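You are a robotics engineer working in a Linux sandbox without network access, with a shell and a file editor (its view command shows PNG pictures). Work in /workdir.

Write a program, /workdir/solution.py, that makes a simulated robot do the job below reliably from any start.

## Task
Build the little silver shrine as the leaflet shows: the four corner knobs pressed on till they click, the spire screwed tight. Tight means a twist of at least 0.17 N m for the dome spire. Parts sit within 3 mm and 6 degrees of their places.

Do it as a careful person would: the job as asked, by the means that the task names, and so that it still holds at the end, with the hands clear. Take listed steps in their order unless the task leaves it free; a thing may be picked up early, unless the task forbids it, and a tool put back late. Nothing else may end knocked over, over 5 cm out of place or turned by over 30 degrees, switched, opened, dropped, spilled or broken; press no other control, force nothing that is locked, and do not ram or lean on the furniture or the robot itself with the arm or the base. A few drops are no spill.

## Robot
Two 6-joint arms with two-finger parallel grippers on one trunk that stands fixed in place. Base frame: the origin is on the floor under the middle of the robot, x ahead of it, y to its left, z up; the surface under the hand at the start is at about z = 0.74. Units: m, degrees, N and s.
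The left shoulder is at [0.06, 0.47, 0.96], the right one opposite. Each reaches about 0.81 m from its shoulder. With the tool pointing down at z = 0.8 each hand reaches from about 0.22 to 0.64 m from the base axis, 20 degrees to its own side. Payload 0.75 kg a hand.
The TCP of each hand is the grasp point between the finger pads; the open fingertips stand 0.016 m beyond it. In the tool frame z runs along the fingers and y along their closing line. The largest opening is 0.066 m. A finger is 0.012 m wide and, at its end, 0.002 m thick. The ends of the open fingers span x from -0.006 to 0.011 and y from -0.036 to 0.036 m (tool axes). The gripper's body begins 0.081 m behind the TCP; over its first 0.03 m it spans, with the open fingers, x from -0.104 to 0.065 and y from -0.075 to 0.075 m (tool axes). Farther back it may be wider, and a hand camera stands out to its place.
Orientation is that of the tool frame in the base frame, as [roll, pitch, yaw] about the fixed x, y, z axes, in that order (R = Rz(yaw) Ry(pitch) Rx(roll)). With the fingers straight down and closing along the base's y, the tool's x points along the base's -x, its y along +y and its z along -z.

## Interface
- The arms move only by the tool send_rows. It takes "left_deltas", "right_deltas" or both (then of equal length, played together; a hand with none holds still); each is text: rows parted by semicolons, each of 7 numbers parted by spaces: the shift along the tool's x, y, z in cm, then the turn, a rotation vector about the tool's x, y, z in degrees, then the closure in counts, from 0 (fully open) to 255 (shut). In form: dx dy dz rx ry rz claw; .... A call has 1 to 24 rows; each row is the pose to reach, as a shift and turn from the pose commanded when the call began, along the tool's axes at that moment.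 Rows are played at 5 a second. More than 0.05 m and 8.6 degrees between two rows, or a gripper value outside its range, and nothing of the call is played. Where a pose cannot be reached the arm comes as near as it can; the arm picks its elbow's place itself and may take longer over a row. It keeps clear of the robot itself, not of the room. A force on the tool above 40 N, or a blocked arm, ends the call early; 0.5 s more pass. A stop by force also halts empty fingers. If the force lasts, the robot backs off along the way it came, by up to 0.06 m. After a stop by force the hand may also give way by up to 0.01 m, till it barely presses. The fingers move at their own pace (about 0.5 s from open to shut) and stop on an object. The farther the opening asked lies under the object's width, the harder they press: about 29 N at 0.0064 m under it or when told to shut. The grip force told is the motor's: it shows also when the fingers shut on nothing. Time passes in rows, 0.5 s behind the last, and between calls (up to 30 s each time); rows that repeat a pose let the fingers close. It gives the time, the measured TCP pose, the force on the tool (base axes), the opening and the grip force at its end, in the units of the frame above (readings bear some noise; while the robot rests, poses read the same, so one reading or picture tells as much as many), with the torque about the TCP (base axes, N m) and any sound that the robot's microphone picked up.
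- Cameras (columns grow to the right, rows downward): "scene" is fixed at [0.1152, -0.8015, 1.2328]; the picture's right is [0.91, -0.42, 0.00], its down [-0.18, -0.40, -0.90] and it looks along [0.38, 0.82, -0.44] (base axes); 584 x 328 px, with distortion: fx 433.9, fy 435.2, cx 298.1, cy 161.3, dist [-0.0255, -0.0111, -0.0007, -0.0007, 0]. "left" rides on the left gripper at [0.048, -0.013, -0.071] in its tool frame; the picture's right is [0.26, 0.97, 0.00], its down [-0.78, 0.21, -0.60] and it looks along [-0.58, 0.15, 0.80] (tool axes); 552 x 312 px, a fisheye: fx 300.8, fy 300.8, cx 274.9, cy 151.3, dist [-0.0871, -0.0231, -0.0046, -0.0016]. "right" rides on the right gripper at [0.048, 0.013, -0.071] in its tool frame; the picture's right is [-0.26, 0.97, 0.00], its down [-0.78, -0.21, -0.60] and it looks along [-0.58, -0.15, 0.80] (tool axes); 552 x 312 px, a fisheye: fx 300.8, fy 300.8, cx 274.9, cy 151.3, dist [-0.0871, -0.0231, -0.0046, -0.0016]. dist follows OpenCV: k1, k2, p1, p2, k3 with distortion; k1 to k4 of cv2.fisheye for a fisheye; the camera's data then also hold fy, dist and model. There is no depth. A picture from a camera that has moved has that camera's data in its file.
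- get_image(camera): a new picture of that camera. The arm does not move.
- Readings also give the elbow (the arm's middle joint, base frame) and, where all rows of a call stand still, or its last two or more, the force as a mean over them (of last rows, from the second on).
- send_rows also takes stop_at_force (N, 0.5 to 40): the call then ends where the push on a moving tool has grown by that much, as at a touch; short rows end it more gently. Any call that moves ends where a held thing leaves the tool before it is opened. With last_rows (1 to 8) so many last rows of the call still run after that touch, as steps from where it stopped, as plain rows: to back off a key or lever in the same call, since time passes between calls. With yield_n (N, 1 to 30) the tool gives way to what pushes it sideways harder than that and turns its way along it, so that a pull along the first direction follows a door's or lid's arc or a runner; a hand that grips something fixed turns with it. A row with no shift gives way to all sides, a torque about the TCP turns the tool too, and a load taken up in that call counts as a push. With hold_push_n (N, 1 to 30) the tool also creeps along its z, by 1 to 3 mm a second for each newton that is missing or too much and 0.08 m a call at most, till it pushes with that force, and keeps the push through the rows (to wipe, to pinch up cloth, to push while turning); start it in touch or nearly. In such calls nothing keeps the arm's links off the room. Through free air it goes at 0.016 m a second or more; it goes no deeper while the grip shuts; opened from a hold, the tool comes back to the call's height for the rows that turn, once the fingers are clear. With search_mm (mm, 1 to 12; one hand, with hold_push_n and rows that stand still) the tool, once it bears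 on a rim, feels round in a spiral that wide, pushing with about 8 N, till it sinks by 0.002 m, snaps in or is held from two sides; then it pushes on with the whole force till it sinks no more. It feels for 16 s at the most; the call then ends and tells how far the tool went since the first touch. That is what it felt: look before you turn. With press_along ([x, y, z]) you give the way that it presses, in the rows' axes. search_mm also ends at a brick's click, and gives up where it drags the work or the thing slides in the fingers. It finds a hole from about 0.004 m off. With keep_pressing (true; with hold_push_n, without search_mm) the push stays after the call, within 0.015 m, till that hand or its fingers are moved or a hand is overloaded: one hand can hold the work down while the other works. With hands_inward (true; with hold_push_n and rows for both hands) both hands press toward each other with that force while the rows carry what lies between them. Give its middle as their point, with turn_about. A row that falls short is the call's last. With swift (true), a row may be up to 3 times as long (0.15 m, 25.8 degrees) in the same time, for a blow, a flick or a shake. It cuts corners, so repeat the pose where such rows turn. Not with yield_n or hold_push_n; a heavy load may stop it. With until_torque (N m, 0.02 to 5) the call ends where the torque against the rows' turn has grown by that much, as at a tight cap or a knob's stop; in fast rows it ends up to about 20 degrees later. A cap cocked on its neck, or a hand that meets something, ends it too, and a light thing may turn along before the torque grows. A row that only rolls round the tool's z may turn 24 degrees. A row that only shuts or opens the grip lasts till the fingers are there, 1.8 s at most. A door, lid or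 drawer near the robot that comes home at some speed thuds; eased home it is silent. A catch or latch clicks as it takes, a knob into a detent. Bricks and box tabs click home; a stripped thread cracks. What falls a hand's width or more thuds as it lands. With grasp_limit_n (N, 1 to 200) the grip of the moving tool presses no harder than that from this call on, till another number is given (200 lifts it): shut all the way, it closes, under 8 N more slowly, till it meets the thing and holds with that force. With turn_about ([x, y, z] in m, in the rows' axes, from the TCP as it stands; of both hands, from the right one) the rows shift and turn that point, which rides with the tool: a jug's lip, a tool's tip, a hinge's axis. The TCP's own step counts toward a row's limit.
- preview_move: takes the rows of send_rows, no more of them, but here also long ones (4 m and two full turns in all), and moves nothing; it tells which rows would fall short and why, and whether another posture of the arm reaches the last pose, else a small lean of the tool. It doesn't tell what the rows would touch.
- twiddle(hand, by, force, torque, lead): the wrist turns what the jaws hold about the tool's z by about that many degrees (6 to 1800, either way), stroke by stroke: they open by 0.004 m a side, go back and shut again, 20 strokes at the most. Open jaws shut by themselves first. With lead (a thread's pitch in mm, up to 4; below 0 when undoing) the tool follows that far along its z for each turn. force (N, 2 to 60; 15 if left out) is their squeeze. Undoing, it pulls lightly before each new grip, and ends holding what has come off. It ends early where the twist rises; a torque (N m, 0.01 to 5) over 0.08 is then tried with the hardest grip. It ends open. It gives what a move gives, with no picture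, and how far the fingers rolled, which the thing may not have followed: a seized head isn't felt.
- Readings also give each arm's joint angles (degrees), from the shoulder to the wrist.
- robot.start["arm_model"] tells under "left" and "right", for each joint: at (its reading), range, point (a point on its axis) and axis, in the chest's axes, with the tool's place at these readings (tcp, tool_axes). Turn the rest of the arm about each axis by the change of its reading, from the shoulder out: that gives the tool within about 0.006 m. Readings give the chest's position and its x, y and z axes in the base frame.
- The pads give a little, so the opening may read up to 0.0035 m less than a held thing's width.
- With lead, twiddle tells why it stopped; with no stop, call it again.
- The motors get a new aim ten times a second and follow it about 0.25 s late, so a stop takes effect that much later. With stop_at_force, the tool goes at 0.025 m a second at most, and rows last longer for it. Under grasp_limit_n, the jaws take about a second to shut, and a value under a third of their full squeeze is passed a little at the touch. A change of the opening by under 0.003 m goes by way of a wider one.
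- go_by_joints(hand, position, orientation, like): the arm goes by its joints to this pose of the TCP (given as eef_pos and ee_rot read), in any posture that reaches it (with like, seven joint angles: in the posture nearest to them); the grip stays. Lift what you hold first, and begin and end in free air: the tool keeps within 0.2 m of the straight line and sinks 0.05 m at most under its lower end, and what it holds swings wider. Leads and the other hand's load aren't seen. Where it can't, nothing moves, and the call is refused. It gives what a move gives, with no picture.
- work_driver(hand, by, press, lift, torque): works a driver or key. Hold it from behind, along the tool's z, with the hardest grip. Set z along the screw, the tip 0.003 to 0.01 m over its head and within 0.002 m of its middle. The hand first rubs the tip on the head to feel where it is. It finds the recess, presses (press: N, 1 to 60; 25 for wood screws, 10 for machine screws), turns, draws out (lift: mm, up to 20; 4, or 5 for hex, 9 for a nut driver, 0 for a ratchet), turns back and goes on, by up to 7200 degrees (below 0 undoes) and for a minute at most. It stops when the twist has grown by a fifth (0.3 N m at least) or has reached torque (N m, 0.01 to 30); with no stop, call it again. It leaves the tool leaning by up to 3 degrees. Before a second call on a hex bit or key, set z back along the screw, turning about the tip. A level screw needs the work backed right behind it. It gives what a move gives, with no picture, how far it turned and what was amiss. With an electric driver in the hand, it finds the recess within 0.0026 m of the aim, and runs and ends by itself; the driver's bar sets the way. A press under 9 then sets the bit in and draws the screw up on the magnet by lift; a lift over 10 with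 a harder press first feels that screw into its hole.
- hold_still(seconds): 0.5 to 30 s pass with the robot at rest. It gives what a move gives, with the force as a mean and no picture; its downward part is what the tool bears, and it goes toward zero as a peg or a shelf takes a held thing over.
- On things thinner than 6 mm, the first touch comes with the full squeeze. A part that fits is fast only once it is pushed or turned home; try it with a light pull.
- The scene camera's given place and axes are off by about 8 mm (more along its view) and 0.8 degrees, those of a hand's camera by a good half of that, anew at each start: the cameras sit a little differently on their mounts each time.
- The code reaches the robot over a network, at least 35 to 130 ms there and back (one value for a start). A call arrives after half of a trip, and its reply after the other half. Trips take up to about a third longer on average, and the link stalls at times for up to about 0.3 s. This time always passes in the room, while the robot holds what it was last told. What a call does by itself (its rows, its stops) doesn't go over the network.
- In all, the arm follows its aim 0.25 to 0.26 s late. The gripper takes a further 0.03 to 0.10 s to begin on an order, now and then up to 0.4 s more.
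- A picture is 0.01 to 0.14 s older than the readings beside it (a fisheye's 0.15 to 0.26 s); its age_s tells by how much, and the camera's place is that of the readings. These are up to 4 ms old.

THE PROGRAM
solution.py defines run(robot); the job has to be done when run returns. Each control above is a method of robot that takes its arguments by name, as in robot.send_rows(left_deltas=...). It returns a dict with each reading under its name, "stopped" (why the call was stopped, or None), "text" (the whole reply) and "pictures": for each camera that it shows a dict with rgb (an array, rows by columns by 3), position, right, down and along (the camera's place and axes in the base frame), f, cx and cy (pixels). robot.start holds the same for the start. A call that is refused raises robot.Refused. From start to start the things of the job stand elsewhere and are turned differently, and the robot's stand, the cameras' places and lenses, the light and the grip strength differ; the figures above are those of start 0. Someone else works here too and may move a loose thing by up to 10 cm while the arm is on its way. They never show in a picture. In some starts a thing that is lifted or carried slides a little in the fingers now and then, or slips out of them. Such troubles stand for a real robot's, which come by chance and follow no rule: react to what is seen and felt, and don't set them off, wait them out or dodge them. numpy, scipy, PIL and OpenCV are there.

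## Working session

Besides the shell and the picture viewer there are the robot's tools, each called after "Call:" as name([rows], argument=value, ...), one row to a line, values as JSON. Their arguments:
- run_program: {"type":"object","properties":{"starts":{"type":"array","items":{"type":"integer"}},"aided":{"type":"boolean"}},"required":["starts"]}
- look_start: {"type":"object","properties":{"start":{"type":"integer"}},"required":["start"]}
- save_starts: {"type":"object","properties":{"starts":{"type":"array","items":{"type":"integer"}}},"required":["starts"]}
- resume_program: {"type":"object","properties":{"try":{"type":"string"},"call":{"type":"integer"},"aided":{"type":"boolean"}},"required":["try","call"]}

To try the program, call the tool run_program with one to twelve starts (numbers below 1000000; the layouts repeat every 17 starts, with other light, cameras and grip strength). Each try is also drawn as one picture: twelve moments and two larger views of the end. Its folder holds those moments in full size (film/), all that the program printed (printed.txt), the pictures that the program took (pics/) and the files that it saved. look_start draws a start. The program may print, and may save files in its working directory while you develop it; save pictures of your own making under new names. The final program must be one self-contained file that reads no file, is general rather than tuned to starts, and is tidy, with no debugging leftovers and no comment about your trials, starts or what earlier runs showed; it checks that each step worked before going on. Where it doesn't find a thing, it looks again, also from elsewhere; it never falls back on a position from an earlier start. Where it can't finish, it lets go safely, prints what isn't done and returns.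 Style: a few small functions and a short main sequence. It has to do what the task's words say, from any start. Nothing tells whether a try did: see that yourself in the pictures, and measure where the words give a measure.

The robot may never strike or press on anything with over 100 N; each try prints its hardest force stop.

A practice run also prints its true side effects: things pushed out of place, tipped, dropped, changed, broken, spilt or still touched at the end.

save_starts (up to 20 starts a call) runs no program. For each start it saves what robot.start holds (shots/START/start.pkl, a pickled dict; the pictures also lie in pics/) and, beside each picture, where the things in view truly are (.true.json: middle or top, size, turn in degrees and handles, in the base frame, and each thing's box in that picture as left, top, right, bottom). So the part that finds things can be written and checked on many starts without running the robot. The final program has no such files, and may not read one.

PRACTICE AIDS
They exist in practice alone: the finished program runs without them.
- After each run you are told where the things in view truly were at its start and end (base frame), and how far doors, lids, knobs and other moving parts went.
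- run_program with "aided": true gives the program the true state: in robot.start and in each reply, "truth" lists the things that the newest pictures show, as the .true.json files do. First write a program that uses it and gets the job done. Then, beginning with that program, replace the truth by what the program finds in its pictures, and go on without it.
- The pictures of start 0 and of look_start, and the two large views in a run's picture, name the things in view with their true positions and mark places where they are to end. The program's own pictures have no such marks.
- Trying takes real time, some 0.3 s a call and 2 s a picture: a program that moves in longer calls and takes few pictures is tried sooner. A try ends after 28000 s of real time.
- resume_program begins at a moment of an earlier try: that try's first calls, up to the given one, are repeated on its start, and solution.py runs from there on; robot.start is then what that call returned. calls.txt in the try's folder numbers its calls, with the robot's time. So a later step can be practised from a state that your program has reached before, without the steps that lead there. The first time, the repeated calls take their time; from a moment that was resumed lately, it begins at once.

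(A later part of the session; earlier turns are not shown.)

```bash
cd /workdir && cat src/f_calibration.py src/g_bench.py src/h_planning.py
```

```text
# ------------------------------------------------------------- calibration

def find_mount(arm, pictures):
    """Finds the camera's place on the hand from the outline of the open fingers."""
    fingers = Shape("dark", [finger_corners(FULL_OPENING, side, FINGER[:2]) / MM for side in (-1, 1)], spacing=1)
    fingers.weight[fingers.points[:, 2] < -0.030] = 0
    rgb = np.mean([picture.rgb for picture in pictures], 0)
    first = pictures[0]
    mean = Picture({"rgb": rgb, "f": first.focal[0], "fy": first.focal[1], "cx": first.centre[0],
                    "cy": first.centre[1], "dist": first.distortion[-2::-1]}, arm)
    mean.free[:] = 1
    nominal = nominal_mount(arm.sign)
    fits = [Fit(mean, fingers, shift(depth * MM * nominal[:3, 2]), [6 * MM] * 3 + [0.4 * DEG] * 3, reach=30,
                camera=nominal, spreads=(6, 4, 3, 2, 1.5, 1.2), masked=False) for depth in (-6, 0, 6)]
    best = max(fits, key=lambda fit: fit.score)
    arm.mount = inverse(best.pose) @ nominal
    return best


def find_offsets(arms, sightings, places):
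    """Finds the joints' offsets from sightings (picture, landmark's name, its pose in the camera's frame).

    places holds a guess of each landmark's pose, and is put right.
    """
    names = sorted({name for _, name, _ in sightings})
    guesses = [places[name] for name in names]
    expected = np.tile(np.r_[0, 1.0 * DEG, np.zeros(7)], len(arms))
    scale = np.r_[np.tile([0.7 * DEG, 0.7 * DEG, 0.7 * DEG, 2 * DEG, 2 * DEG, 2 * DEG, 2 * MM, 2 * MM, 5 * MM], len(arms)),
                  np.tile([0.05, 0.05, 1 * MM, 0.3 * DEG, 0.3 * DEG, 0.3], len(names))]

    def misses(scaled):
        values = scaled * scale
        for arm, part in zip(arms, (values[:len(expected)] + expected).reshape(-1, 9)):
            arm.offsets, arm.base_error = part[:6], part[6:]
        for name, guess, step in zip(names, guesses, values[len(expected):].reshape(-1, 6)):
            places[name] = nudge(guess, step)
        errors = [step_to(inverse(picture.pose) @ places[name], seen)
                  / (np.array([MM, MM, 1.5 * MM, 0.6 * DEG, 0.6 * DEG, 0.4 * DEG]) * max(1, length(seen[:3, 3]) / 0.22) ** 2)
                  for picture, name, seen in sightings]
        return np.r_[np.ravel(errors), scaled]

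    result = misses(least_squares(misses, np.zeros(len(scale)), loss="soft_l1", max_nfev=25).x)
    for arm in arms:
        arm.note(arm.reply)
    return result[:-len(scale)].reshape(-1, 6)



# ------------------------------------------------------------------- bench

HAND_BODY = Shape("dark", [block(30, 75, -115, -81), block(52, 26, -150, -100, x=-52), block(15, 28, -100, -62, x=51),
                           block(38, 38, -235, -115)], spacing=40)
HAND_FINGER = Shape("dark", [finger_corners(0, 1, pair) / MM for pair in (FINGER[:2], FINGER[1:])]
                    + [block(30, 19, -81, -62, y=24)], spacing=40)
HAND_CORNERS, FINGER_CORNERS = np.vstack(HAND_BODY.solids), np.vstack(HAND_FINGER.solids)
EASEL_SLOPE, BOARD_RIM = 0.5, 0.012
ROBOT_EDGE, ROBOT_MARGIN = np.array([0.15, 0.83]), 0.03


class Bench:
    """What is known of the work place: the arms, the parts, their holders, the board and the easel behind it."""

    def __init__(self, robot):
        self.arms = [Arm(robot, "right"), Arm(robot, "left")]
        self.unparked = list(self.arms)
        self.parts, self.holders = [], []
        self.board = np.array([[0.2, -0.6], [0.7, 0.3]])
        self.easel = np.array([0, 0.6])

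    @property
    def plinth(self):
        return self.built(PLINTH)[0]

    @property
    def top(self):
        """The part of the shrine that the next ones are fitted to."""
        return (self.built(ROOF) + [self.plinth])[0]

    @property
    def builder(self):
        return min(self.arms, key=lambda arm: arm.distance(self.plinth.at))

    def built(self, kind=None):
        return [part for part in self.parts if part.place is not None and kind in (None, part.kind)]

    def loose(self, kind=None):
        return [part for part in self.parts if part.place is None and kind in (None, part.kind)]

    def open_places(self, kind):
        """The places that still wait for a part of this kind, the farthest first."""
        places = [place for place in kind.places if all(length(part.place[:3, 3] - place[:3, 3]) > 0.01
                                                        for part in self.built(kind))]
        return sorted(places, key=lambda place: -self.builder.distance((self.plinth.pose @ place)[:3, 3]))

    def clicked(self):
        """How many knobs have been heard to snap on, and not to pop off again."""
        return sum(arm.sounds.count("snap") - arm.sounds.count("pop") for arm in self.arms)

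    def update(self, part, pose):
        """Takes a new pose for a part; the parts of the shrine move as one."""
        part.pose = pose
        for other in self.built() if part.place is not None else ():
            other.pose = pose @ inverse(part.place) @ other.place

    def on_board(self, points, margin=0.0):
        return ((points[..., :2] > self.board[0] - margin) & (points[..., :2] < self.board[1] + margin)).all(-1)

    def ground(self, points, margin=0.0):
        return np.where(self.on_board(points, margin), TRAY_TOP, TABLE_TOP)

    def dropped(self, kind, pose):
        """The pose at the height at which the part rests."""
        cloud = apply(pose, kind.shape.cloud)
        return shift((self.ground(cloud, -2 * MM) - cloud[:, 2]).max() * Z) @ pose

    def obstacles(self, parts):
        (x0, y0), (x1, y1) = self.board
        corners = np.array([[x0, y0, TRAY_TOP], [x1, y0, TRAY_TOP], [x1, y1, TRAY_TOP], [x0, y1, TRAY_TOP]])
        rim = [np.linspace(a, b, 150) for a, b in zip(corners, np.roll(corners, 1, 0))]
        return np.vstack(rim + [part.cloud() for part in parts + self.holders])

    def others(self, part):
        return self.obstacles([other for other in self.parts if other is not part])

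    def screens(self, part):
        """The parts that may hide some of this one."""
        return [(other.kind.shape, other.pose) for other in self.parts + self.holders
                if other is not part and length((other.at - part.at)[:2]) < 0.14]

    def gaps(self, tool, opening, points, level=0.0):
        """How far the hand keeps from the points, the easel and the robot, and how far above the ground it stays."""
        local = apply(inverse(tool), points)
        local = local[(abs(local - [-0.02, 0, -0.11]) < [0.11, 0.11, 0.15]).all(1)]
        folded = np.c_[local[:, 0], abs(local[:, 1]) - opening / 2, local[:, 2]]
        finger = FINGER_CORNERS + opening / 2 * Y
        corners = apply(tool, np.vstack([finger, finger * [1, -1, 1], HAND_CORNERS]))
        easel = np.polyval(self.easel, corners[:, 1]) + EASEL_SLOPE * (corners[:, 2] - TRAY_TOP) - corners[:, 0]
        robot = length(np.maximum(corners[:, [0, 2]] - ROBOT_EDGE, 0)) - ROBOT_MARGIN
        floor = np.maximum(self.ground(corners, 3 * MM), level)
        unknown = ~self.on_board(corners, 0.02) & (length(corners[:, :2] - tool[:2, 3]) > 0.07) & (corners[:, 0] > 0.44)
        return (np.r_[np.minimum(HAND_BODY.gap(local), HAND_FINGER.gap(folded)), easel - 0.005, robot],
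                (corners[:, 2] - np.where(unknown, TABLE_TOP + 0.09, floor)).min())


# ---------------------------------------------------------------- planning

SPINS = [turn(k * 15 * DEG * Z) for k in range(24)]
LEANS = [0] + [sign * lean * DEG for lean in (8, 16, 24, 31, 37, 43, 48, 54, 62, 76, 90) for sign in (1, -1)]
PAD_X = 2.5 * MM
HOVER = 0.045
RELAY_COST = 12

Move = namedtuple("Move", "cost arm part grasp goal")
Goal = namedtuple("Goal", "pose cost base", defaults=(0, None))
NO_MOVE = Move(np.inf, None, None, None, None)


class Grasp:
    """A way to hold a part: the tool's pose in the part's frame, and the point between the pads in both frames."""

    def __init__(self, kind, tool, cost=0):
        self.kind, self.tool, self.cost = kind, tool, cost
        self.point = kind.grip_height * Z
        self.pads = apply(inverse(tool), self.point)
        self.wide, self.ajar = (min(kind.width + extra, FULL_OPENING) for extra in (16 * MM, 8 * MM))


def grasps(kind, most_lean):
    """The grasps of a kind, the plainest first, apart from their spin about the part's axis."""
    for lean in (lean for lean in LEANS if abs(lean) <= most_lean):
        for depth in (10, 13.5):
            tool = shift(kind.grip_height * Z) @ turn((np.pi + lean) * Y) @ shift([-PAD_X, 0, -depth * MM])
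            yield Grasp(kind, tool, (lean / (16 * DEG)) ** 2 + 2 * (depth > 10))


def backed(tool, distance):
    return tool @ shift(-distance * Z)


def raised(pose, height):
    return shift(height * Z) @ pose


def pose_cost(bench, arm, tool, opening, points, rise, level=0.0):
    """How awkward it is to come down to this pose from so high; infinite where it can't be done."""
    if tool[2, 2] > -0.55:
        return np.inf
    room = min(arm.room(tool), arm.room(raised(tool, rise)), arm.room(backed(tool, 0.025)))
    if room < 0:
        return np.inf
    gaps, height = bench.gaps(tool, opening, points, level)
    if gaps.min() < 2 * MM or height < 0.5 * MM:
        return np.inf
    crowding = 3 * np.log1p((np.clip(1 - gaps / (12 * MM), 0, 1) ** 2).sum())
    return (crowding + max(0, 3 - height / MM) + max(0, 2 - room / (5 * DEG)) ** 2 + (arm.joints_for(tool)[5] / 3) ** 2
            + (np.arccos(min(1, -tool[2, 2])) / (25 * DEG)) ** 2)


def put_costs(bench, arm, grasp, goal, points):
    """The cost of setting the part down at the goal, for each spin of the grasp; a base should be in view."""
    kind, costs = grasp.kind, np.full(24, np.inf)
    level = apply(goal.pose, kind.shape.cloud)[:, 2].min()
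    toward = (goal.base.at - goal.pose[:3, 3]) * [1, 1, 0] / 0.06 if goal.base else 0 * Z
    for spin in range(0, 24, 12 if kind.flat else 1):
        tool = goal.pose @ SPINS[spin] @ grasp.tool
        rise = kind.depth + 0.014 if goal.base else 0.025
        costs[spin] = pose_cost(bench, arm, tool, grasp.ajar, points, rise, level) + 2 * (length(toward) + toward @ tool[:3, 0])
    return costs


def plan_move(bench, arm, part, goals, points, most_lean=np.pi):
    """The cheapest way for the arm to take the part to one of the goals."""
    best = NO_MOVE
    for grasp in grasps(part.kind, most_lean):
        if grasp.cost + min(goal.cost for goal in goals) >= best.cost:
            continue
        pick = np.full(24, np.inf)
        for spin in range(0, 24, 12 if part.kind.flat else 1):
            pick[spin] = grasp.cost + pose_cost(bench, arm, part.pose @ SPINS[spin] @ grasp.tool, grasp.wide, points, 0.025)
        for goal in goals:
            if goal.cost + pick.min() < best.cost:
                put = put_costs(bench, arm, grasp, goal, points)
                total = goal.cost + pick + (put.min() if part.kind.round else np.minimum(put, np.roll(put, 12)))
                if total.min() < best.cost:
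                    best = Move(total.min(), arm, part, Grasp(part.kind, SPINS[total.argmin()] @ grasp.tool), goal)
    return best


def surroundings(bench, part):
    """The obstacles that there will be when this part's turn comes."""
    earlier = LEAFLET[:LEAFLET.index(part.kind)]
    shrine = [Part(kind, bench.plinth.pose @ place) for kind in earlier for place in kind.places]
    return bench.obstacles(shrine + [other for other in bench.parts if other is not part and other.kind not in earlier])


def plan_fitting(bench, part, points):
    """The cheapest way to take the part straight to a place on the shrine."""
    places = bench.open_places(part.kind)[:1 if part.kind.round else None]
    goals = [Goal(bench.plinth.pose @ place, 0, bench.top) for place in places]
    return plan_move(bench, bench.builder, part, goals, points, part.kind.lean)


def effort(bench, part, points):
    """A measure of what it would take to get the part from where it is onto the shrine."""
    far = 2000 * max(0, bench.builder.distance(part.at) - 0.45)
    if part.pose[2, 2] > 0.5:
        return min(plan_fitting(bench, part, points).cost, 100 + far)
    upright = Goal(bench.dropped(part.kind, shift(part.at)))
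    return 1000 + min(5 * plan_move(bench, bench.builder, part, [upright], points).cost, 400 + far)


def free_spots(bench, part, orientations):
    """Some poses on the board with room for the part, which suit the building arm alone or both arms."""
    kind, points = part.kind, bench.others(part)
    tree = cKDTree(points[points[:, 2] > TRAY_TOP + MM, :2])
    margin = min(kind.high[0], 0.03) + 0.015
    xs, ys = (np.arange(low + margin, high - margin, 0.01) for low, high in bench.board.T)
    spots = np.array([[x, y, TRAY_TOP] for x in xs for y in ys])
    free = np.array([tree.query(spots[:, None, :2] + apply(turned, kind.shape.cloud[::3])[:, :2])[0].min(1)
                     for turned in orientations])
    free[:, tree.query(spots[:, :2])[0] < kind.high[1]] = 0
    near_shrine = np.maximum(0, 0.15 + kind.high[0] - length((spots - bench.plinth.at)[:, :2]))
    costs = (np.where(free > 6 * MM, np.maximum(0, 0.05 - free) / 0.015, np.inf) + near_shrine / 0.02
             + np.maximum(0, 0.31 - spots[:, 0]) / 0.02 + (np.maximum(0, bench.builder.distance(spots) - 0.53) / 0.03) ** 2)
    helper = next(arm for arm in bench.arms if arm is not bench.builder)
    for reach in (np.inf, 0.66, 0.57):
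        left = costs + (np.maximum(0, helper.distance(spots) - reach) / 0.015) ** 2
        for _ in range(3):
            turned, spot = np.unravel_index(left.argmin(), left.shape)
            if left.min() < np.inf:
                yield bench.dropped(kind, shift(spots[spot]) @ orientations[turned])
            left[turned, length(spots - spots[spot]) < 0.04] = np.inf


def resting_places(bench, part):
    """Where a part might be set down for a new grip: in an empty holder, or on the board."""
    kind = part.kind
    if kind.holder:
        return [Goal(holder.pose, 0, holder) for holder in bench.holders if holder.kind is kind.holder
                and all(length(other.at - holder.at) > 0.012 for other in bench.loose(kind))]
    poses = list(free_spots(bench, part, SPINS[:1] if kind.round else SPINS[:12:2]))
    if part.pose[2, 2] < 0.5:
        poses += [bench.dropped(kind, pose @ spin @ turn(kind.lying * Y)) for pose in poses[::4] for spin in SPINS[::3]]
    return [Goal(pose) for pose in poses]


def plan_relay(bench, part):
    """A move that leaves the part handier than it is now, if one is worth while."""
    later, now = surroundings(bench, part), bench.others(part)
    limit = effort(bench, part, later) - RELAY_COST
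    if limit < 3:
        return None
    goals = [goal._replace(cost=effort(bench, Part(part.kind, goal.pose), later)) for goal in resting_places(bench, part)]
    goals = sorted((goal for goal in goals if goal.cost < limit), key=lambda goal: goal.cost)
    best = min((plan_move(bench, arm, part, goals, now) for arm in bench.arms if goals),
               key=lambda move: move.cost, default=NO_MOVE)
    return best if best.cost < limit else None


def next_move(bench, kind):
    """What to do next toward fitting a part of this kind; first, parts that the shrine would hem in are moved off."""
    if kind in (PILLAR, ROOF) and not bench.built(kind):
        for part in bench.loose():
            if part.kind is not kind and length((part.at - bench.plinth.at)[:2]) < 0.14 + part.kind.high[0]:
                relay = plan_relay(bench, part)
                if relay:
                    return relay
    fittings = [plan_fitting(bench, part, bench.others(part)) for part in bench.loose(kind)]
    fittings = sorted((move for move in fittings if move.cost < np.inf), key=lambda move: move.cost)
    if fittings:
        fitting = fittings[-1 if kind.flat else 0]
        return plan_relay(bench, fitting.part) or fitting
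    for part in bench.loose(kind):
        relay = plan_relay(bench, part)
        if relay:
            return relay
    raise Trouble(f"no {kind.name} was found within reach")


def plan_way(bench, arm, goal):
    """Joint angles that lead to a pose, over everything on the bench."""
    points, load = bench.others(arm.load), arm.load

    def clearance(tool):
        gaps, height = bench.gaps(tool, arm.opening, points)
        if load:
            local = apply(inverse(tool @ arm.hold), points)
            gaps = np.r_[gaps, np.maximum(load.kind.low - local, local - load.kind.high).max(1).min()]
        return min(gaps.min(), height)

    ends = arm.tool, goal
    margins = [min(clearance(end) - 2 * MM, 0.02) for end in ends]
    hang = max(0.02, apply(arm.hold, load.kind.shape.cloud)[:, 2].max()) if load else 0.02
    lowest = 0.835 + hang if length(goal[:2, 3] - arm.tool[:2, 3]) > 0.04 else 0
    for share in (1, 0.5, 0):
        for height in (lowest, *np.arange(max(lowest, 0.85) + 0.03, 1.13, 0.03)):
            stops = [arm.within_reach(righted(raised(end, max(0, height - end[2, 3])), share)) for end in ends]
            way = arm.through(stops + [goal])
            tools = (arm.true_pose(q) for a, b in zip([arm.q] + way, way) for q in ((a + b) / 2, b))
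            if min(map(arm.room, stops)) > -2 * DEG and all(
                    clearance(tool) > min(0.02, *(margin + 0.2 * length(tool[:2, 3] - end[:2, 3])
                                                  for margin, end in zip(margins, ends))) for tool in tools):
                return way
    raise Trouble(f"the {arm.side} arm has no clear way")
```

```bash
cd /workdir && cat src/i_recognition.py hook.py build.py dev.py
```

```text
# ------------------------------------------------------------- recognition
# Pictures are laid flat on the board's plane. There a part shows as the shadow that it would cast from the camera.

CELL = 1.5 * MM
MAP_CORNER = np.array([0.16, -0.66, TRAY_TOP])
MAP = MAP_CORNER + CELL * np.stack(np.meshgrid(np.arange(420), np.arange(680), 0), -1)[:, :, 0]


class Overhead:
    """A picture laid flat: how much each cell counts, and its evidence for (above zero) or against each material."""

    def __init__(self, picture):
        camera = picture.pose
        sight = apply(inverse(camera), MAP)
        pixels = picture.project(sight)
        self.eye = camera[:3, 3]
        self.weight = sample(picture.free, pixels) * (sight[..., 2] > 0.35 * length(sight))
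        self.weight *= np.minimum(1, 0.33 / length(sight)).astype(np.float32) ** 3
        self.evidence = {name: (2 * sample(picture.made_of[name], pixels) - 1) * self.weight
                         for name in ("gold", "silver", "felt")}

    def cells(self, points):
        scale = (self.eye[2] - TRAY_TOP) / np.maximum(self.eye[2] - points[..., 2:], 0.05)
        return (self.eye + (points - self.eye) * scale - MAP_CORNER)[..., :2] / CELL

    def raised(self, layer, height):
        """A layer as it lies on a plane at that height."""
        origin, across = self.cells(MAP[[0, 0], [0, 1]] + (height - TRAY_TOP) * Z)
        scale = across[0] - origin[0]
        return cv2.warpAffine(layer, np.c_[scale * np.eye(2), origin], layer.shape[::-1], flags=cv2.WARP_INVERSE_MAP | 1)

    def shadow(self, solids, pose, margin=4):
        """The cells that the solids cover, as a small picture, and where its corner lies."""
        outlines = [self.cells(apply(pose, points)) for points in solids]
        low, high = np.vstack(outlines).min(0).astype(int) - margin, np.vstack(outlines).max(0).astype(int) + margin
        covered = np.zeros((high - low + 2)[::-1], np.uint8)
        for outline in outlines:
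            cv2.fillConvexPoly(covered, cv2.convexHull((16 * (outline - low)).astype(np.int32)), 1, shift=4)
        return covered, low

    def support(self, kind, pose, reach):
        """For each sideways step of a part, how well its shadow is filled and left bare around; and what that counts."""
        covered, low = self.shadow(kind.showing, pose)
        border = cv2.dilate(covered, np.ones((7, 7), np.uint8)) - covered
        pattern = (covered / covered.sum() - border / border.sum()).astype(np.float32)
        return (cv2.matchTemplate(cut(self.evidence[kind.shape.colour], low - reach, np.add(pattern.shape, 2 * reach)),
                                  pattern, cv2.TM_CCORR), (abs(pattern) * cut(self.weight, low, pattern.shape)).sum())

    def explain(self, part):
        """Takes a known part's shadow out of the evidence."""
        covered, low = self.shadow(part.kind.shape.solids, part.pose)
        left = 1 - cut(cv2.dilate(covered, np.ones((3, 3), np.uint8)), -low, self.weight.shape)
        for layer in (self.weight, *self.evidence.values()):
            layer *= left


def cut(image, corner, shape):
    """A piece of an image, with zeros where it reaches beyond."""
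    return cv2.warpAffine(image, np.c_[np.eye(2), -corner], (int(shape[1]), int(shape[0])), flags=cv2.INTER_NEAREST)


def mosaic(views, material, height):
    """The share of the views that show the material, for each cell of a plane at that height."""
    weight = sum(view.raised(view.weight, height) for view in views)
    return (sum(view.raised(view.evidence[material], height) for view in views) + weight) / (2 * weight + 0.3)


def blobs(views, kind, count):
    """The places with most of the kind's material in a patch of its size."""
    radius = kind.high[0] / CELL
    share = mosaic(views, kind.shape.colour, TRAY_TOP + kind.waist)
    patches = cv2.GaussianBlur(share, (0, 0), radius * 0.6) - cv2.GaussianBlur(share, (0, 0), radius * 1.2)
    peaks = (patches >= cv2.dilate(patches, np.ones((int(radius) * 2 + 1,) * 2))) & (patches > 0.03)
    return MAP[peaks][np.argsort(-patches[peaks])[:count]]


def rests(bench, kind, place):
    """The ways in which a part may rest with its middle over a place: upright, lying or tipped off the board."""
    yaws = [0] if kind.round else np.arange(0, 360 if kind is PLINTH else 180, 7.5) * DEG
    tilts = [np.eye(4)]
    if kind.lying:
        tilts += [turn(yaw * Z) @ turn(kind.lying * DEG * Y) for yaw in np.arange(0, 360, 20) * DEG]
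    elif kind in (SEAT, DOME, ROOF):
        beyond = np.r_[place[:2] - bench.board[1], bench.board[0] - place[:2]]
        tilts += [turn(tilt * DEG * (Y, -X, -Y, X)[beyond.argmax()]) for tilt in ((7,) if kind is ROOF else (15, 25, 35))
                  if -6 * MM < beyond.max() < 1.2 * kind.high[0]]
    for tilt in tilts:
        for yaw in yaws:
            yield bench.dropped(kind, shift(place) @ tilt @ turn(yaw * Z) @ shift(-kind.waist * Z))


def best_rest(views, bench, kind, place, reach, apart=False):
    """The best (score, pose) for a part near a place; with apart, each view may be off by itself."""
    views = [view for view in views if cut(view.weight, view.cells(place).astype(int) - 10, (21, 21)).mean() > 0.1]
    reach, best = int(reach / CELL), (0, None)
    for pose in rests(bench, kind, place) if views else ():
        scores, counts = zip(*(view.support(kind, pose, reach) for view in views))
        total = sum(scores)
        score = (sum(each.max() for each in scores) if apart else total.max()) / (sum(counts) + 0.3)
        if score > best[0]:
            row, column = np.unravel_index(total.argmax(), total.shape)
            best = score, shift(CELL * np.array([column - reach, row - reach, 0])) @ pose
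    return best


def recognise(views, bench, kinds, near=None):
    """Finds a part for each of the kinds, where the views show one; near is a place to keep to."""
    found = []
    for kind in sorted(kinds, key=LARGEST_FIRST.index):
        places = [place for place in blobs(views, kind, 12) if near is None or length((place - near)[:2]) < 0.04]
        score, pose = max((best_rest(views, bench, kind, place, 0.01 + 0.3 * kind.high[0]) for place in places),
                          key=lambda entry: entry[0], default=(0, None))
        if score > 0.3:
            score, pose = best_rest(views, bench, kind, apply(pose, kind.waist * Z), 0.005)
        if score > 0.45:
            found.append(Part(kind, pose))
            found[-1].score = score
            for view in views:
                view.explain(found[-1])
    return found


def largest_patch(mask):
    _, labels, stats, _ = cv2.connectedComponentsWithStats(cv2.morphologyEx(mask.astype(np.uint8), cv2.MORPH_OPEN, np.ones((5, 5))))
    if len(stats) < 2:
        raise Trouble("the board and the leaflet were not found")
    return labels == 1 + stats[1:, cv2.CC_STAT_AREA].argmax()


def find_furniture(views, bench):
    """Finds the board by its felt, and the foot of the easel by the leaflet behind it."""
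    felt = MAP[largest_patch(mosaic(views, "felt", TRAY_TOP) > 0.7)][:, :2]
    bench.board = np.percentile(felt, [0.3, 99.7], axis=0) + np.array([[-1], [1]]) * BOARD_RIM
    leaflet = largest_patch((mosaic(views, "silver", TRAY_TOP) > 0.6) & (MAP[..., 0] > bench.board[1, 0] + 0.005))
    rows = np.flatnonzero(leaflet.any(1))
    foot = MAP[rows, leaflet[rows].argmax(1)][len(rows) // 4:-len(rows) // 4]
    bench.easel = np.polyfit(foot[:, 1], foot[:, 0], 1)

# ---- development only
import pickle, time
np.set_printoptions(precision=2, suppress=True, linewidth=200)
LOG = []
def vec(T): return np.r_[T[:3,3]/MM, turn_of(T)/DEG]
def extra(r): return [l for l in r['text'].split('\n') if l and not l.startswith(('left_','right_','chest','time_s','left j','right j','truth','stops so far','stopped in'))]
def tag(name, **kw): LOG.append(dict(call='tag', name=name, n=LOG[-1].get('n', 0), reply=LOG[-1]['reply'], **kw))
def slim(r, n):
    r = dict(r); r['pictures'] = {k: dict(v) for k, v in r.get('pictures', {}).items()}
    for k, v in r['pictures'].items(): cv2.imwrite('p%04d_%s.png' % (n, k), np.asarray(v.pop('rgb'), np.uint8)[..., ::-1])
    return r
class Tap:
    def __init__(s, robot): s.robot = robot; s.start = robot.start; s.Refused = robot.Refused; s.n = 0; LOG.append(dict(call='start', reply=slim(robot.start, 0)))
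    def __getattr__(s, name):
        def call(**kw):
            s.n += 1
            r = getattr(s.robot, name)(**kw); LOG.append(dict(call=name, n=s.n, args=kw, reply=slim(r, s.n)))
            e = extra(r)
            if name != 'get_image' and (e or r.get('stopped')): say('   #%d' % s.n, name, r.get('stopped'), e)
            return r
        return call
_look = Arm.look
def look(self):
    p = _look(self); LOG[-1].update(side=self.side, q=self.q, opening=self.opening, offsets=self.offsets, base=self.base_error, mount=self.mount); p.n = LOG[-1]['n']; return p
Arm.look = look
def logged(main):
    def run(robot):
        t = time.process_time()
        try: main(Tap(robot))
        finally:
            print('cpu', round(time.process_time() - t, 1), 'calls', LOG[-1].get('n')); pickle.dump(LOG, open('log.pkl', 'wb'))
    return run
import sys,glob
# build.py [extra files...]  -> solution.py (src/[a-y]*.py + extras) ; also lib.py without extras
base=''.join(open(f).read() for f in sorted(glob.glob('/workdir/src/[a-y]_*.py')))
open('/workdir/lib.py','w').write(base)
if len(sys.argv)>1 and sys.argv[1]=='lib':sys.exit()
open('/workdir/solution.py','w').write(base+''.join('\n'+open(f).read() for f in sys.argv[1:]))
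from lib import *
import pickle,json,glob,time
np.set_printoptions(precision=2,suppress=True,linewidth=200)
def fake(side,start=0):
    class R: pass
    R.start=pickle.load(open(f'/workdir/shots/{start%17}/start.pkl','rb'));return Arm(R,side)
def overlay(pic,items,sc=3,pad=15,camera=None,full=False,text='',**kw):
    cam=pic.pose if camera is None else camera
    T=[Trace(pic,cam,s,p,**kw) for s,p in items];A=np.vstack([t.pixels for t in T]+[np.zeros((0,2))])
    if full or not len(A):x0,y0,x1,y1=0,0,552,312
    else:x0,y0=np.maximum(A.min(0)-pad,0).astype(int);x1,y1=(A.max(0)+pad).astype(int)
    im=cv2.resize(pic.rgb[y0:y1,x0:x1,::-1].astype(np.uint8),None,fx=sc,fy=sc,interpolation=cv2.INTER_CUBIC)
    for t in T:
        for u,o in zip(t.pixels,t.outline):cv2.circle(im,tuple(((u-[x0,y0]+.5)*sc*4-2).astype(int)),3,(255,0,255) if o else (255,128,0),-1,cv2.LINE_AA,2)
    if text:cv2.putText(im,text,(3,14),0,.5,(0,255,255),1)
    return im
def sheet(ims,cols,f='/workdir/v/a.png'):
    h=max(i.shape[0] for i in ims);w=max(i.shape[1] for i in ims);rows=(len(ims)+cols-1)//cols
    M=np.zeros((rows*h,cols*w,3),np.uint8)
    for k,i in enumerate(ims): M[k//cols*h:k//cols*h+i.shape[0],k%cols*w:k%cols*w+i.shape[1]]=i
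    cv2.imwrite(f,M)
def truth(start):
    th={}
    for c in ['scene','left','right']:
        for t in json.load(open(f'/workdir/shots/{start%17}/pics/000_{c}.true.json'))['things']: th[(t['name'],tuple(t['centre']))]=t
    return [th[k] for k in sorted(th)]
def oldpic(arm,p):
    arm.q=arm.backward(np.block([[p['tcp'][1],p['tcp'][0][:,None]],[0,0,0,1]]));arm.opening=p['w'];return Picture(p,arm)
def vec(T):return np.r_[T[:3,3]/MM,turn_of(T)/DEG]
class Run:
    def __init__(s,name):
        s.dir=glob.glob(f'/workdir/runs/{name}')[0];s.L=pickle.load(open(s.dir+'/log.pkl','rb'));s.start=s.L[0]['reply'];s.arms={h:Arm(s,h) for h in('right','left')}
        s.P={l['n']:l for l in s.L if l['call']=='get_image' and 'side' in l};s.final()
    def final(s):
        for l in s.P.values():a=s.arms[l['side']];a.offsets,a.base_error,a.mount=l['offsets'],l['base'],l['mount']
    def pic(s,n):
        l=s.P[n];a=s.arms[l['side']];a.q,a.opening=l['q'],l['opening'];d=dict(l['reply']['pictures'][l['side']]);d['rgb']=cv2.imread(s.dir+'/p%04d_%s.png'%(n,l['side']))[...,::-1];p=Picture(d,a);p.n=n;return p
    def tagged(s):
        out=[];t=None
        for l in s.L:
            if l['call']=='tag':t=l;out.append((l,[]))
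            elif l['call']=='get_image' and out:out[-1][1].append(l['n'])
        return out
KINDS={'plinth':PLINTH,'seat':SEAT,'panel':PANEL,'railing':RAILING,'pillar':PILLAR,'roof':ROOF,'knob':KNOB,'dome':DOME,'spire':SPIRE}
```

```bash
cd /workdir && cat x_exp1.py x_truth.py dry.py d1.py d4.py d8.py sh.py
```

```text
DEV = open('dev.txt', 'w')
def say(*a): print('[%s]' % LOG[-1].get('n', ''), *a, file=DEV, flush=True)
U6 = np.array([MM]*3 + [DEG]*3)
def slack_about(point, pose, sigmas):
    lever = np.eye(6); lever[:3, 3:] = np.cross(np.eye(3), pose[:3, 3] - point).T
    return lever @ np.diag((np.array(sigmas)*U6)**2) @ lever.T
def claw_for(w): return int(np.clip(round(255*(1 - w/FULL_OPENING)), 0, 255))
def travel(b, a, goal, rest=2): return a.follow(plan_way(b, a, goal), rest=rest)
def screens(b, part): return [(o.kind.shape, o.pose) for o in b.parts if o is not part and length(o.pose[:2,3]-part.pose[:2,3]) < .13]
def true_of(pic_reply, kind, near):
    T = [t for t in pic_reply.get('truth', []) if KINDS.get(t['name'].split()[-1]) is kind]
    if T: t = min(T, key=lambda t: length(np.array(t['centre']) - near)); return t['centre'], t['yaw'], t['tilt'], t['foot_top_z']
def look(b, a):
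    p = a.look()
    if a.load is not None: a.load.pose = a.tool @ a.hold
    return p
def see_held(a, p, sig):
    f = Fit(p, a.load.kind.shape, a.hold, slack_about(apply(a.hold, a.grasp.point), a.hold, sig), camera=a.mount)
    say('  held %.2f %.2f' % (f.score, f.seen), step_to(a.hold, f.pose)/U6, 'pt', apply(f.pose, a.grasp.point)/MM, 'open %.1f' % (a.opening/MM))
    tag('held', kind=a.load.kind.name, guess=a.hold, pose=f.pose, pic=p.n)
    if f.score > .3: a.hold = f.pose
    a.load.pose = a.tool @ a.hold
def ease(a, goal, point):
    a.slide(shift(.005*Z) @ goal, pace=.012, rest=1); e0 = apply(a.tool, point) - apply(goal, point); a.trim(shift(.005*Z) @ goal, point); e1 = apply(a.tool, point) - apply(goal, point)
    a.slide(goal, pace=.003, rest=1); say('  ease', e0/MM, e1/MM, (apply(a.tool, point) - apply(goal, point))/MM)
def pick(b, a, part, g):
    a.claw = claw_for(g.wide); travel(b, a, shift(HOVER*Z) @ part.pose @ g.tool); p = look(b, a)
    f = Fit(p, part.kind.shape, part.pose, np.array([6, 6, 2, 1, 1, 2])*U6, reach=20, screens=screens(b, part))
    say('  seen %.2f %.2f' % (f.score, f.seen), step_to(part.pose, f.pose)/U6, true_of(LOG[-1]['reply'], part.kind, part.pose[:3,3]))
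    tag('seen', kind=part.kind.name, guess=part.pose, pose=f.pose, pic=p.n)
    if f.score < .3: raise Trouble('not seen')
    part.pose = f.pose; goal = part.pose @ g.tool; pt = apply(inverse(g.tool), g.point)
    a.slide(shift(.028*Z) @ goal); ease(a, goal, pt); hold = inverse(a.tool) @ part.pose
    a.set_opening(0, rest=3); say('  shut %.1f' % (a.opening/MM), a.force, step_to(goal, a.tool)/U6)
    if not -.005 < a.opening - g.width < .002: raise Trouble('missed')
    a.hold = shift((apply(hold, g.point) - pt)*[1, 0, 1]) @ inverse(g.tool); a.load, a.grasp = part, g
    ok = a.slide(shift(.016*Z) @ a.tool, pace=.008) and a.slide(lifted(a, a.tool, a.tool[2,3] + .03), rest=2)
    if not ok or a.opening < g.width - .005: a.load = None; raise Trouble('dropped')
    see_held(a, look(b, a), [2, 1, 2, 1, 2.5, 1])
def release(b, a, pose):
    a.load.pose = pose; a.load = None; a.set_opening(a.grasp.ajar, rest=2); a.slide(shift(.012*Z) @ a.tool, pace=.006); a.slide(lifted(a, a.tool, a.tool[2,3] + .04), rest=2)
def best_spin(b, a, goal):
    g = Grasp(inverse(a.hold), a.grasp.point, a.grasp.width, 0); k = a.load.kind; S = range(0, 24, 1 if k.round else 12)
    c = put_costs(b, a, k, g, goal, b.others(a.load), S)
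    if c.min() == np.inf: c = put_costs(b, a, k, a.grasp, goal, b.others(a.load), S)
    if c.min() == np.inf: raise Trouble('no way to put')
    return SPINS[c.argmin()]
def put_down(b, a, goal):
    goal = goal @ best_spin(b, a, goal); T = goal @ inverse(a.hold)
    travel(b, a, shift(.03*Z) @ T, rest=1); a.slide(shift(.004*Z) @ T, pace=.01, rest=1); a.slide(shift(-.002*Z) @ T, pace=.003, rest=1); say('  put', step_to(T, a.tool)/U6, a.force)
    P = shift(((a.tool @ a.hold)[:3,3] - goal[:3,3])*[1,1,0]) @ goal; release(b, a, P)
def see_shrine(b, a, p, sig, reach=0):
    roof = [o for o in b.built() if o.kind is ROOF]; m = (roof + [b.plinth])[0]
    f = Fit(p, m.kind.shape, m.pose, np.array(sig)*U6, reach=reach, screens=screens(b, m) + ([(a.load.kind.shape, a.load.pose)] if a.load is not None and length(a.load.pose[:2,3]-m.pose[:2,3]) >= .13 else []))
    say('  shrine %.2f %.2f' % (f.score, f.seen), step_to(m.pose, f.pose)/U6, true_of(LOG[-1]['reply'], PLINTH, m.pose[:3,3]))
    tag('shrine', kind=m.kind.name, guess=m.pose, pose=f.pose, pic=p.n)
    if f.score > .25: b.move_shrine(f.pose @ inverse(m.place))
def builtin(a, rows=2, **kw):
    kw['press_along'] = (a.tool[:3,:3].T @ -Z).round(4).tolist()
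    a.send([a.aim]*rows, **kw); a.aim = None
def wiggle(a, point, radius, push):
    q0 = a.aim; T = a.forward(q0); Jm = np.array([(apply(a.forward(q0 + 1e-4*e), point) - apply(T, point))/1e-4 for e in np.eye(6)]).T
    down = a.backward(shift(-push*Z) @ T) - q0; W = np.linalg.pinv(Jm[:2, 3:5])
    aims = [q0 + down + np.r_[0, 0, 0, W @ (radius*min(1, (k+2)/18)*np.array([np.cos(k*np.pi/3.5), np.sin(k*np.pi/3.5)])), 0] for k in range(22)]
    a.send(aims + [q0 + down]*2)
def insert(b, a, place, method):
    part = a.load; k = part.kind; place = place @ best_spin(b, a, b.plinth.pose @ place)
    goal = lambda h: shift(h*Z) @ b.plinth.pose @ place @ inverse(a.hold)
    gap = lambda: (apply(a.tool, a.hold[:3,3]) - (b.plinth.pose @ place)[:3,3])/MM
    if k is ROOF:
        T = goal(k.depth + .04); travel(b, a, lifted(a, shift(.15*unit(T[:3,0]*[1,1,0])) @ T, 0)); p = look(b, a); see_held(a, p, [1, .5, 1, .5, 1.5, 1]); see_shrine(b, a, p, [3, 3, 2, .7, .7, 1.5], 10)
    travel(b, a, goal(k.depth + .025)); p = look(b, a); see_held(a, p, [1, .5, 1, .5, 1.5, 1])
    if k is not ROOF: see_shrine(b, a, p, [3, 3, 2, .7, .7, 1.5], 10)
    a.slide(goal(k.depth + .008), pace=.008, rest=1); say('  above', gap()); a.trim(goal(k.depth + .008), a.hold[:3,3]); say('  trimmed', gap(), turn_of(a.tool @ inverse(goal(0)))/DEG)
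    a.follow([a.q], rest=0); p = look(b, a)
    if k is not ROOF: see_shrine(b, a, p, [1, 1, 1, .4, .4, .6])
    a.trim(goal(k.depth + .008), a.hold[:3,3]); say('  trimmed', gap(), turn_of(a.tool @ inverse(goal(0)))/DEG, a.force)
    a.slide(shift(-(gap()[2]*MM - k.depth + .008)*Z) @ a.tool, pace=.003, rest=1); say('  down', gap(), a.force, 'depth', k.depth/MM)
    for again in range(3):
        if gap()[2] < k.depth/MM - 4: break
        if method == 0: builtin(a, hold_push_n=8, search_mm=5); say('  search', gap(), a.force, extra(a.reply)); a.take_aim(); say('  resync', gap(), a.force); break
        else: wiggle(a, a.hold[:3,3], (4 + 2*again)*MM, .002); say('  wiggle', gap(), a.force)
    if gap()[2] > 2: a.slide(shift(-(gap()[2]*MM + .004)*Z) @ a.tool, pace=.004, rest=1); say('  home', gap(), a.force)
    look(b, a); say('  truth', true_of(LOG[-1]['reply'], k, a.load.pose[:3,3]))
    if k is SPIRE:
        for again in range(4):
            r = a.note(a.robot.twiddle(hand=a.side, by=900, force=15, torque=.22, lead=1)); a.aim = None; say('  twiddle', gap(), a.force, r['stopped'], extra(r)); look(b, a); say('  truth', true_of(LOG[-1]['reply'], k, a.load.pose[:3,3]), true_of(LOG[-1]['reply'], PLINTH, a.load.pose[:3,3]))
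            if r['stopped'] or 'twist' in r['text']: break
    elif k is KNOB or method == 0:
        builtin(a, rows=10, hold_push_n=22 if k is KNOB else 6); say('  pressed', gap(), a.force, extra(a.reply)); a.take_aim(); say('  resync', gap(), a.force)
    else:
        for d in (.01, .01): a.send([a.backward(shift(-d*Z) @ a.forward(a.aim))]*3); say('  own press', gap(), a.force, (a.q - a.aim)/DEG)
        a.send([a.q - JOINT_SAG]*3); say('  relaxed', gap(), a.force)
    part.place = place; release(b, a, b.plinth.pose @ place); look(b, a); say('  end truth', true_of(LOG[-1]['reply'], k, part.pose[:3,3]), 'wanted', apply(part.pose, k.high[2]/2*Z).round(4).tolist())
def park(b, a): travel(b, a, shift([.27, -.42*a.sign, 1.06]) @ pointing_down(0), rest=0)
STATIONS = {'right': [(.3, -.4), (.45, -.4), (.42, -.15)], 'left': [(.45, .15), (.3, 0)]}
def survey(b, a):
    pics = []
    for i, (x, y) in enumerate(STATIONS[a.side]):
        c = np.array([x, y, 1.0])
        for w in (-100, -35, 35, 100)[::1 - 2*(i % 2)]:
            a.follow(a.through([shift(c) @ pointing_down(a.bearing(c) + w*DEG)]), rest=2); pics.append(a.look())
    return pics
def cal(b, arms):
    S = []; place = b.plinth.pose
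    for a in arms:
        tag('survey', side=a.side); pics = survey(b, a); c = place[:3, 3]; be = a.bearing(c); tag('cal', side=a.side)
        for yaw, lean, tw in ((-70,20,0),(0,25,0),(50,10,40),(130,20,-30)):
            for d, more in ((.2,0),(.24,10),(.28,15),(.32,25),(.38,35),(.44,45)):
                P = a.viewing(c + .02*Z, pointing_down(be + yaw*DEG*a.sign, min(lean+more,55)*DEG, be + tw*DEG), d)
                if a.room(P) > 0 and P[2,3] > .92: break
            else: continue
            travel(b, a, P); pics.append(a.look())
        f = find_mount(a, pics); say(a.side, 'mount', round(f.score, 2), step_to(nominal_mount(a.sign), a.mount)/MM)
        for p in pics:
            f = Fit(p, PLINTH.shape, place, [.02]*3 + [4*DEG]*3, reach=36, spreads=(6,4,3,2,1.3,1.1))
            if f.score > .42 and f.seen > .7: S.append((p, 'plinth', inverse(p.pose) @ f.pose)); say(p.n, round(f.score,2), round(f.seen,2), step_to(place, f.pose)/U6)
        park(b, a)
    places = {'plinth': place}; r = find_offsets(arms, S, places); say(np.abs(r).max(0))
    for a in arms: say(a.offsets/DEG, a.base_error/MM)
    say('plinth', vec(place), vec(places['plinth'])); return (places['plinth'][:3,3] - place[:3,3])*[1,1,0]
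def spots(b, arms, part):
    pts = b.others(part); r = length(part.kind.shape.cloud[:, :2]).max(); out = []
    for x in np.arange(b.board[0,0] + r*.75 + .01, b.board[1,0] - r*.75, .015):
        for y in np.arange(b.board[0,1] + r*.75 + .01, b.board[1,1] - r*.75, .015):
            c = np.array([x, y, TRAY_TOP]); free = length(pts[pts[:,2] > TRAY_TOP + .002, :2] - c[:2]).min() - r; ds = length(c[:2] - b.plinth.pose[:2,3])
            if free > .01: out.append((sum(max(0, length(c[:2] - a.shoulder[:2]) - .54)/.02 for a in arms) + max(0, .05 - free)/.01 + max(0, .19 - ds)/.02, c))
    out.sort(key=lambda e: e[0]); return [shift(c) for _, c in out[:8:3]]
def checkpoint(name, b, arms):
    st = dict(n=max(l.get('n', 0) for l in LOG), parts=[(p.kind.name, p.pose, p.place) for p in b.parts], holders=b.holders, board=b.board, easel=b.easel, arms=[(a.shoulder, a.offsets, a.base_error, a.mount, a.claw, a.aim) for a in arms])
    tag('checkpoint', label=name, state=st); pickle.dump(LOG, open('log.pkl', 'wb'))
@logged
def run(robot):
    A, B = arms = Arm(robot, 'right'), Arm(robot, 'left'); b = truth_bench(robot.start['truth']); method = int(round(b.plinth.pose[0,3]*1000)) % 2; say('method', method, len(b.parts))
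    park(b, B); off = cal(b, arms); b = truth_bench(robot.start['truth'], off)
    for k in LEAFLET:
        for place in k.places:
            try:
                checkpoint(k.name, b, arms)
                if not b.loose(k): raise Trouble('none left')
                c, g, _, part = min((plan_move(b, A, p, [b.plinth.pose @ place]) + (p,) for p in b.loose(k)), key=lambda e: e[0])
                if g is None or (k in (ROOF, DOME, SPIRE) and -g.tool[2,2] < .99):
                    if k in (PANEL, RAILING, PILLAR): raise Trouble('no plan')
                    c, g, goal, a = min((plan_move(b, a, part, spots(b, {a, A}, part)) + (a,) for a in arms), key=lambda e: e[0])
                    if g is None: raise Trouble('no relay')
                    say('== relay', k.name, a.side, 'cost %.1f lean %.0f' % (c, np.arccos(-g.tool[2,2])/DEG), vec(goal))
                    if a is B: park(b, A)
                    try: pick(b, a, part, g); put_down(b, a, goal)
                    finally:
                        if a is B: park(b, B)
                    c, g, _ = plan_move(b, A, part, [b.plinth.pose @ place])
                    if g is None: raise Trouble('no plan after relay')
                say('==', k.name, 'cost %.1f lean %.0f width %.0f' % (c, np.arccos(-g.tool[2,2])/DEG, g.width/MM), 't', A.reply['time_s'])
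                pick(b, A, part, g); insert(b, A, place, method)
            except (Trouble, robot.Refused) as e:
                say('TROUBLE', k.name, repr(e)); A.load = B.load = None; A.aim = B.aim = None
                A.set_opening(min(A.opening + .01, FULL_OPENING), rest=2); A.slide(lifted(A, A.tool, A.tool[2,3] + .05))
    park(b, A); say('done t', A.reply['time_s'])
KINDS={'plinth':PLINTH,'seat':SEAT,'panel':PANEL,'railing':RAILING,'pillar':PILLAR,'roof':ROOF,'knob':KNOB,'dome':DOME,'spire':SPIRE}
def truth_bench(things, off=np.zeros(3)):
    b = Bench()
    for t in things:
        k = KINDS.get(t['name'].split()[-1])
        if k is None: continue
        P = shift(np.add(t['centre'], off)) @ turn(t['yaw']*DEG*Z) @ turn(t['tilt']*DEG*Y) @ shift(-t['size'][2]/2*Z)
        if k is PLINTH: P = P @ shift([0, .009, 0])
        b.parts.append(Part(k, P, np.eye(4) if k is PLINTH else None))
    c = np.mean([p.pose[:2, 3] for p in b.loose(PILLAR)], 0) + [.05, .17]
    b.board = np.array([c - [.155, .315], c + [.155, .315]]); b.easel = max(p.pose[0, 3] for p in b.parts) + .035
    b.holders = np.vstack([apply(p.pose, (ring(14, 10) if p.kind is PILLAR else np.vstack([np.linspace([-24, y, 11], [24, y, 11], 12) for y in (-7, 7)]))*MM) for p in b.parts if p.kind in (PILLAR, PANEL, RAILING)])
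    return b
# kinematic dry run: no physics, blank pictures
import sys,pickle,numpy as np,json,importlib,os;os.makedirs('/tmp/d'+sys.argv[1],exist_ok=True);os.chdir('/tmp/d'+sys.argv[1])
sys.path.insert(0,'/workdir');import solution as S
from dev import truth
class R:
    Refused=Exception
    def __init__(s,n):
        s.start=pickle.load(open(f'/workdir/shots/{n}/start.pkl','rb'));s.start['truth']=truth(n);s.r={k:v for k,v in s.start.items() if k not in('pictures',)};s.P={};s.t=0
        for h in('left','right'):
            P=S.shift(s.r[h+'_eef_pos']);P[:3,:3]=S.Rotation.from_euler('xyz',s.r[h+'_ee_rot'],degrees=True).as_matrix();s.P[h]=P
        s.A={h:S.Arm(s,h) for h in s.P}
    def out(s):
        for h,P in s.P.items():
            P=s.A[h].forward(s.A[h].backward(P)+S.JOINT_SAG);s.r[h+'_eef_pos']=P[:3,3].tolist();s.r[h+'_ee_rot']=S.Rotation.from_matrix(P[:3,:3]).as_euler('xyz',degrees=True).tolist()
        s.t+=.7;return dict(s.r,text='',stopped=None,time_s=s.t)
    def go_by_joints(s,hand,position,orientation):
        P=S.shift(position);P[:3,:3]=S.Rotation.from_euler('xyz',orientation,degrees=True).as_matrix();s.P[hand]=P;return s.out()
    def send_rows(s,**kw):
        for h in s.P:
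            if h+'_deltas' in kw:
                rows=np.array([r.split() for r in kw[h+'_deltas'].split(';')],float);assert len(rows)<=24;prev=s.P[h];s.t+=.2*len(rows)
                for r in rows:
                    P=s.P[h]@S.shift(r[:3]/100)@S.turn(r[3:6]*S.DEG);e=S.step_to(prev,P);assert S.length(e[:3])<.05 and S.length(e[3:])<8.6*S.DEG,e;prev=P
                    if s.A[h].room(P)<-.1:print('LIMIT',h,s.A[h].backward(P)/S.DEG)
                s.P[h]=P;s.r[h+'_gripper_width']=.0661*(1-r[6]/255) if r[6]<255 else W[0]-.001
        return s.out()
    def twiddle(s,**kw):return dict(s.out(),stopped='tight')
    def get_image(s,camera):return dict(pictures={camera:s.start['pictures'][camera]},text='')
W=[0]
class F:
    def __init__(s,p,shape,guess,*a,**k):s.pose,s.score,s.seen=guess,.9,1
S.Fit=F;S.find_offsets=lambda a,s,p:np.zeros((1,6));_p=S.pick
def pk(b,a,part,g):W[0]=g.width;return _p(b,a,part,g)
S.pick=pk
r=R(int(sys.argv[1]));S.run(r);print('time',r.t)
from dev import *
import sys
def survey_pics(r):
    return [r.pic(n) for t,ns in r.tagged() if t['name'] in('survey',) for n in ns]
def ortho(p,img,z,x0=.18,x1=.72,y0=-.62,y1=.3,res=.001):
    xs=np.arange(x1,x0,-res);ys=np.arange(y1,y0,-res)
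    G=np.stack(np.broadcast_arrays(xs[:,None],ys[None],z),-1);L=apply(inverse(p.pose),G);u=p.project(L)
    w=sample(p.free,u)*(L[...,2]>.3*length(L))*((u>0)&(u<p.size-1)).all(-1)
    return sample(img,u),w*(.3/length(L))**2
if __name__=='__main__':
    r=Run(sys.argv[1]);P=survey_pics(r);ims=[]
    for key in ('rgb','silver','gold'):
        O=[ortho(p,p.rgb if key=='rgb' else np.repeat(p.made_of[key][...,None],3,2)*255,.762) for p in P]
        W=sum(w for o,w in O);im=sum(o*w[...,None] for o,w in O)/(W[...,None]+1e-9);ims.append(im[...,::-1].astype(np.uint8))
    ims.append(np.repeat(np.clip(sum((w>0)*1 for o,w in O)*20,0,255).astype(np.uint8)[...,None],3,2))
    sheet(ims,2)
from d1 import *
def tp(t):
    k=KINDS[t['name'].split()[-1]];return k,np.array(t['centre']),t
for name in sys.argv[1:]:
    r=Run(name);P=survey_pics(r);t0=time.time();V=[Overhead(p) for p in P];b=Bench();find_furniture(V,b);print(name,b.board.ravel()*1000,b.easel*[1,1000],'%.1fs'%(time.time()-t0))
    F=recognise(V,b,[k for k in LARGEST_FIRST for _ in k.places]);T=[tp(t) for t in truth(int(name.split('start')[1]))];out=[]
    for p in F:
        c=apply(p.pose,(p.kind.low+p.kind.high)/2);k,tc,t=min((e for e in T if e[0] is p.kind),key=lambda e:length(e[1]-c))
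        tilt=np.arccos(p.pose[2,2].clip(-1,1))/DEG;yaw=np.arctan2(p.pose[1,0],p.pose[0,0])/DEG
        out.append('%s %.2f (%.0f %.0f %.0f)'%(k.name.split()[-1][:3],p.score,*(c-tc)/MM)+(' T%.0f/%d'%(tilt,t['tilt']) if tilt>1 or t['tilt']>1 else '')+('' if k.round else ' y%.0f'%((yaw-t['yaw']+90)%(360 if k is PLINTH else 180)-90)))
    print('  ',len(F),'; '.join(out),'%.0fs'%(time.time()-t0),flush=True)
from d1 import *
def sightings_of(pictures, guess):
    fits = [(p, Fit(p, PLINTH.shape, guess, [0.02]*3 + [4*DEG]*3, reach=36, spreads=(6, 4, 3, 2, 1.3, 1.1))) for p in pictures]
    return [(p,f) for p,f in fits if f.seen>.6]
for name in sys.argv[1:]:
    r=Run(name)
    for l in r.P.values():
        a=r.arms[l['side']];a.offsets=np.array([0,1.,0,0,0,0])*DEG;a.base_error=np.zeros(3)
    P=[p for p in survey_pics(r) if p.arm.side=='right'];V=[Overhead(p) for p in P];b=Bench();find_furniture(V,b);print(name,b.board.ravel()*1000,b.easel*[1,1000],[(t['centre'],t['yaw']) for t in truth(int(name.split('start')[1])) if 'plinth' in t['name']]);t0=time.time()
    C=[best_rest(V,b,PLINTH,pl,.035,True) for pl in blobs(V,PLINTH,12) if b.on_board(pl)]
    for s,T in sorted(C,key=lambda e:-e[0])[:2]:
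        print('  %.2f'%s,vec(T)[[0,1,5]])
        for k in range(4):
            S=sightings_of(P,T@turn(k*np.pi/2*Z));print('      ',k,np.array([f.score for p,f in S]))
    print('  %.0fs'%(time.time()-t0),flush=True)
# sh.py run cols scale n[:x0,y0,x1,y1]...
import sys;from dev import *
d=glob.glob(f'/workdir/runs/{sys.argv[1]}')[0];ims=[]
for k in sys.argv[4:]:
    k=k.split(':');i=cv2.imread(glob.glob(d+'/p%04d_*.png'%int(k[0]))[0])
    if len(k)>1: x0,y0,x1,y1=map(int,k[1].split(','));i=i[y0:y1,x0:x1]
    i=cv2.resize(i,None,fx=float(sys.argv[3]),fy=float(sys.argv[3]),interpolation=cv2.INTER_CUBIC);cv2.putText(i,k[0],(3,14),0,0.5,(0,255,255),1);ims.append(i)
sheet(ims,int(sys.argv[2]))
```

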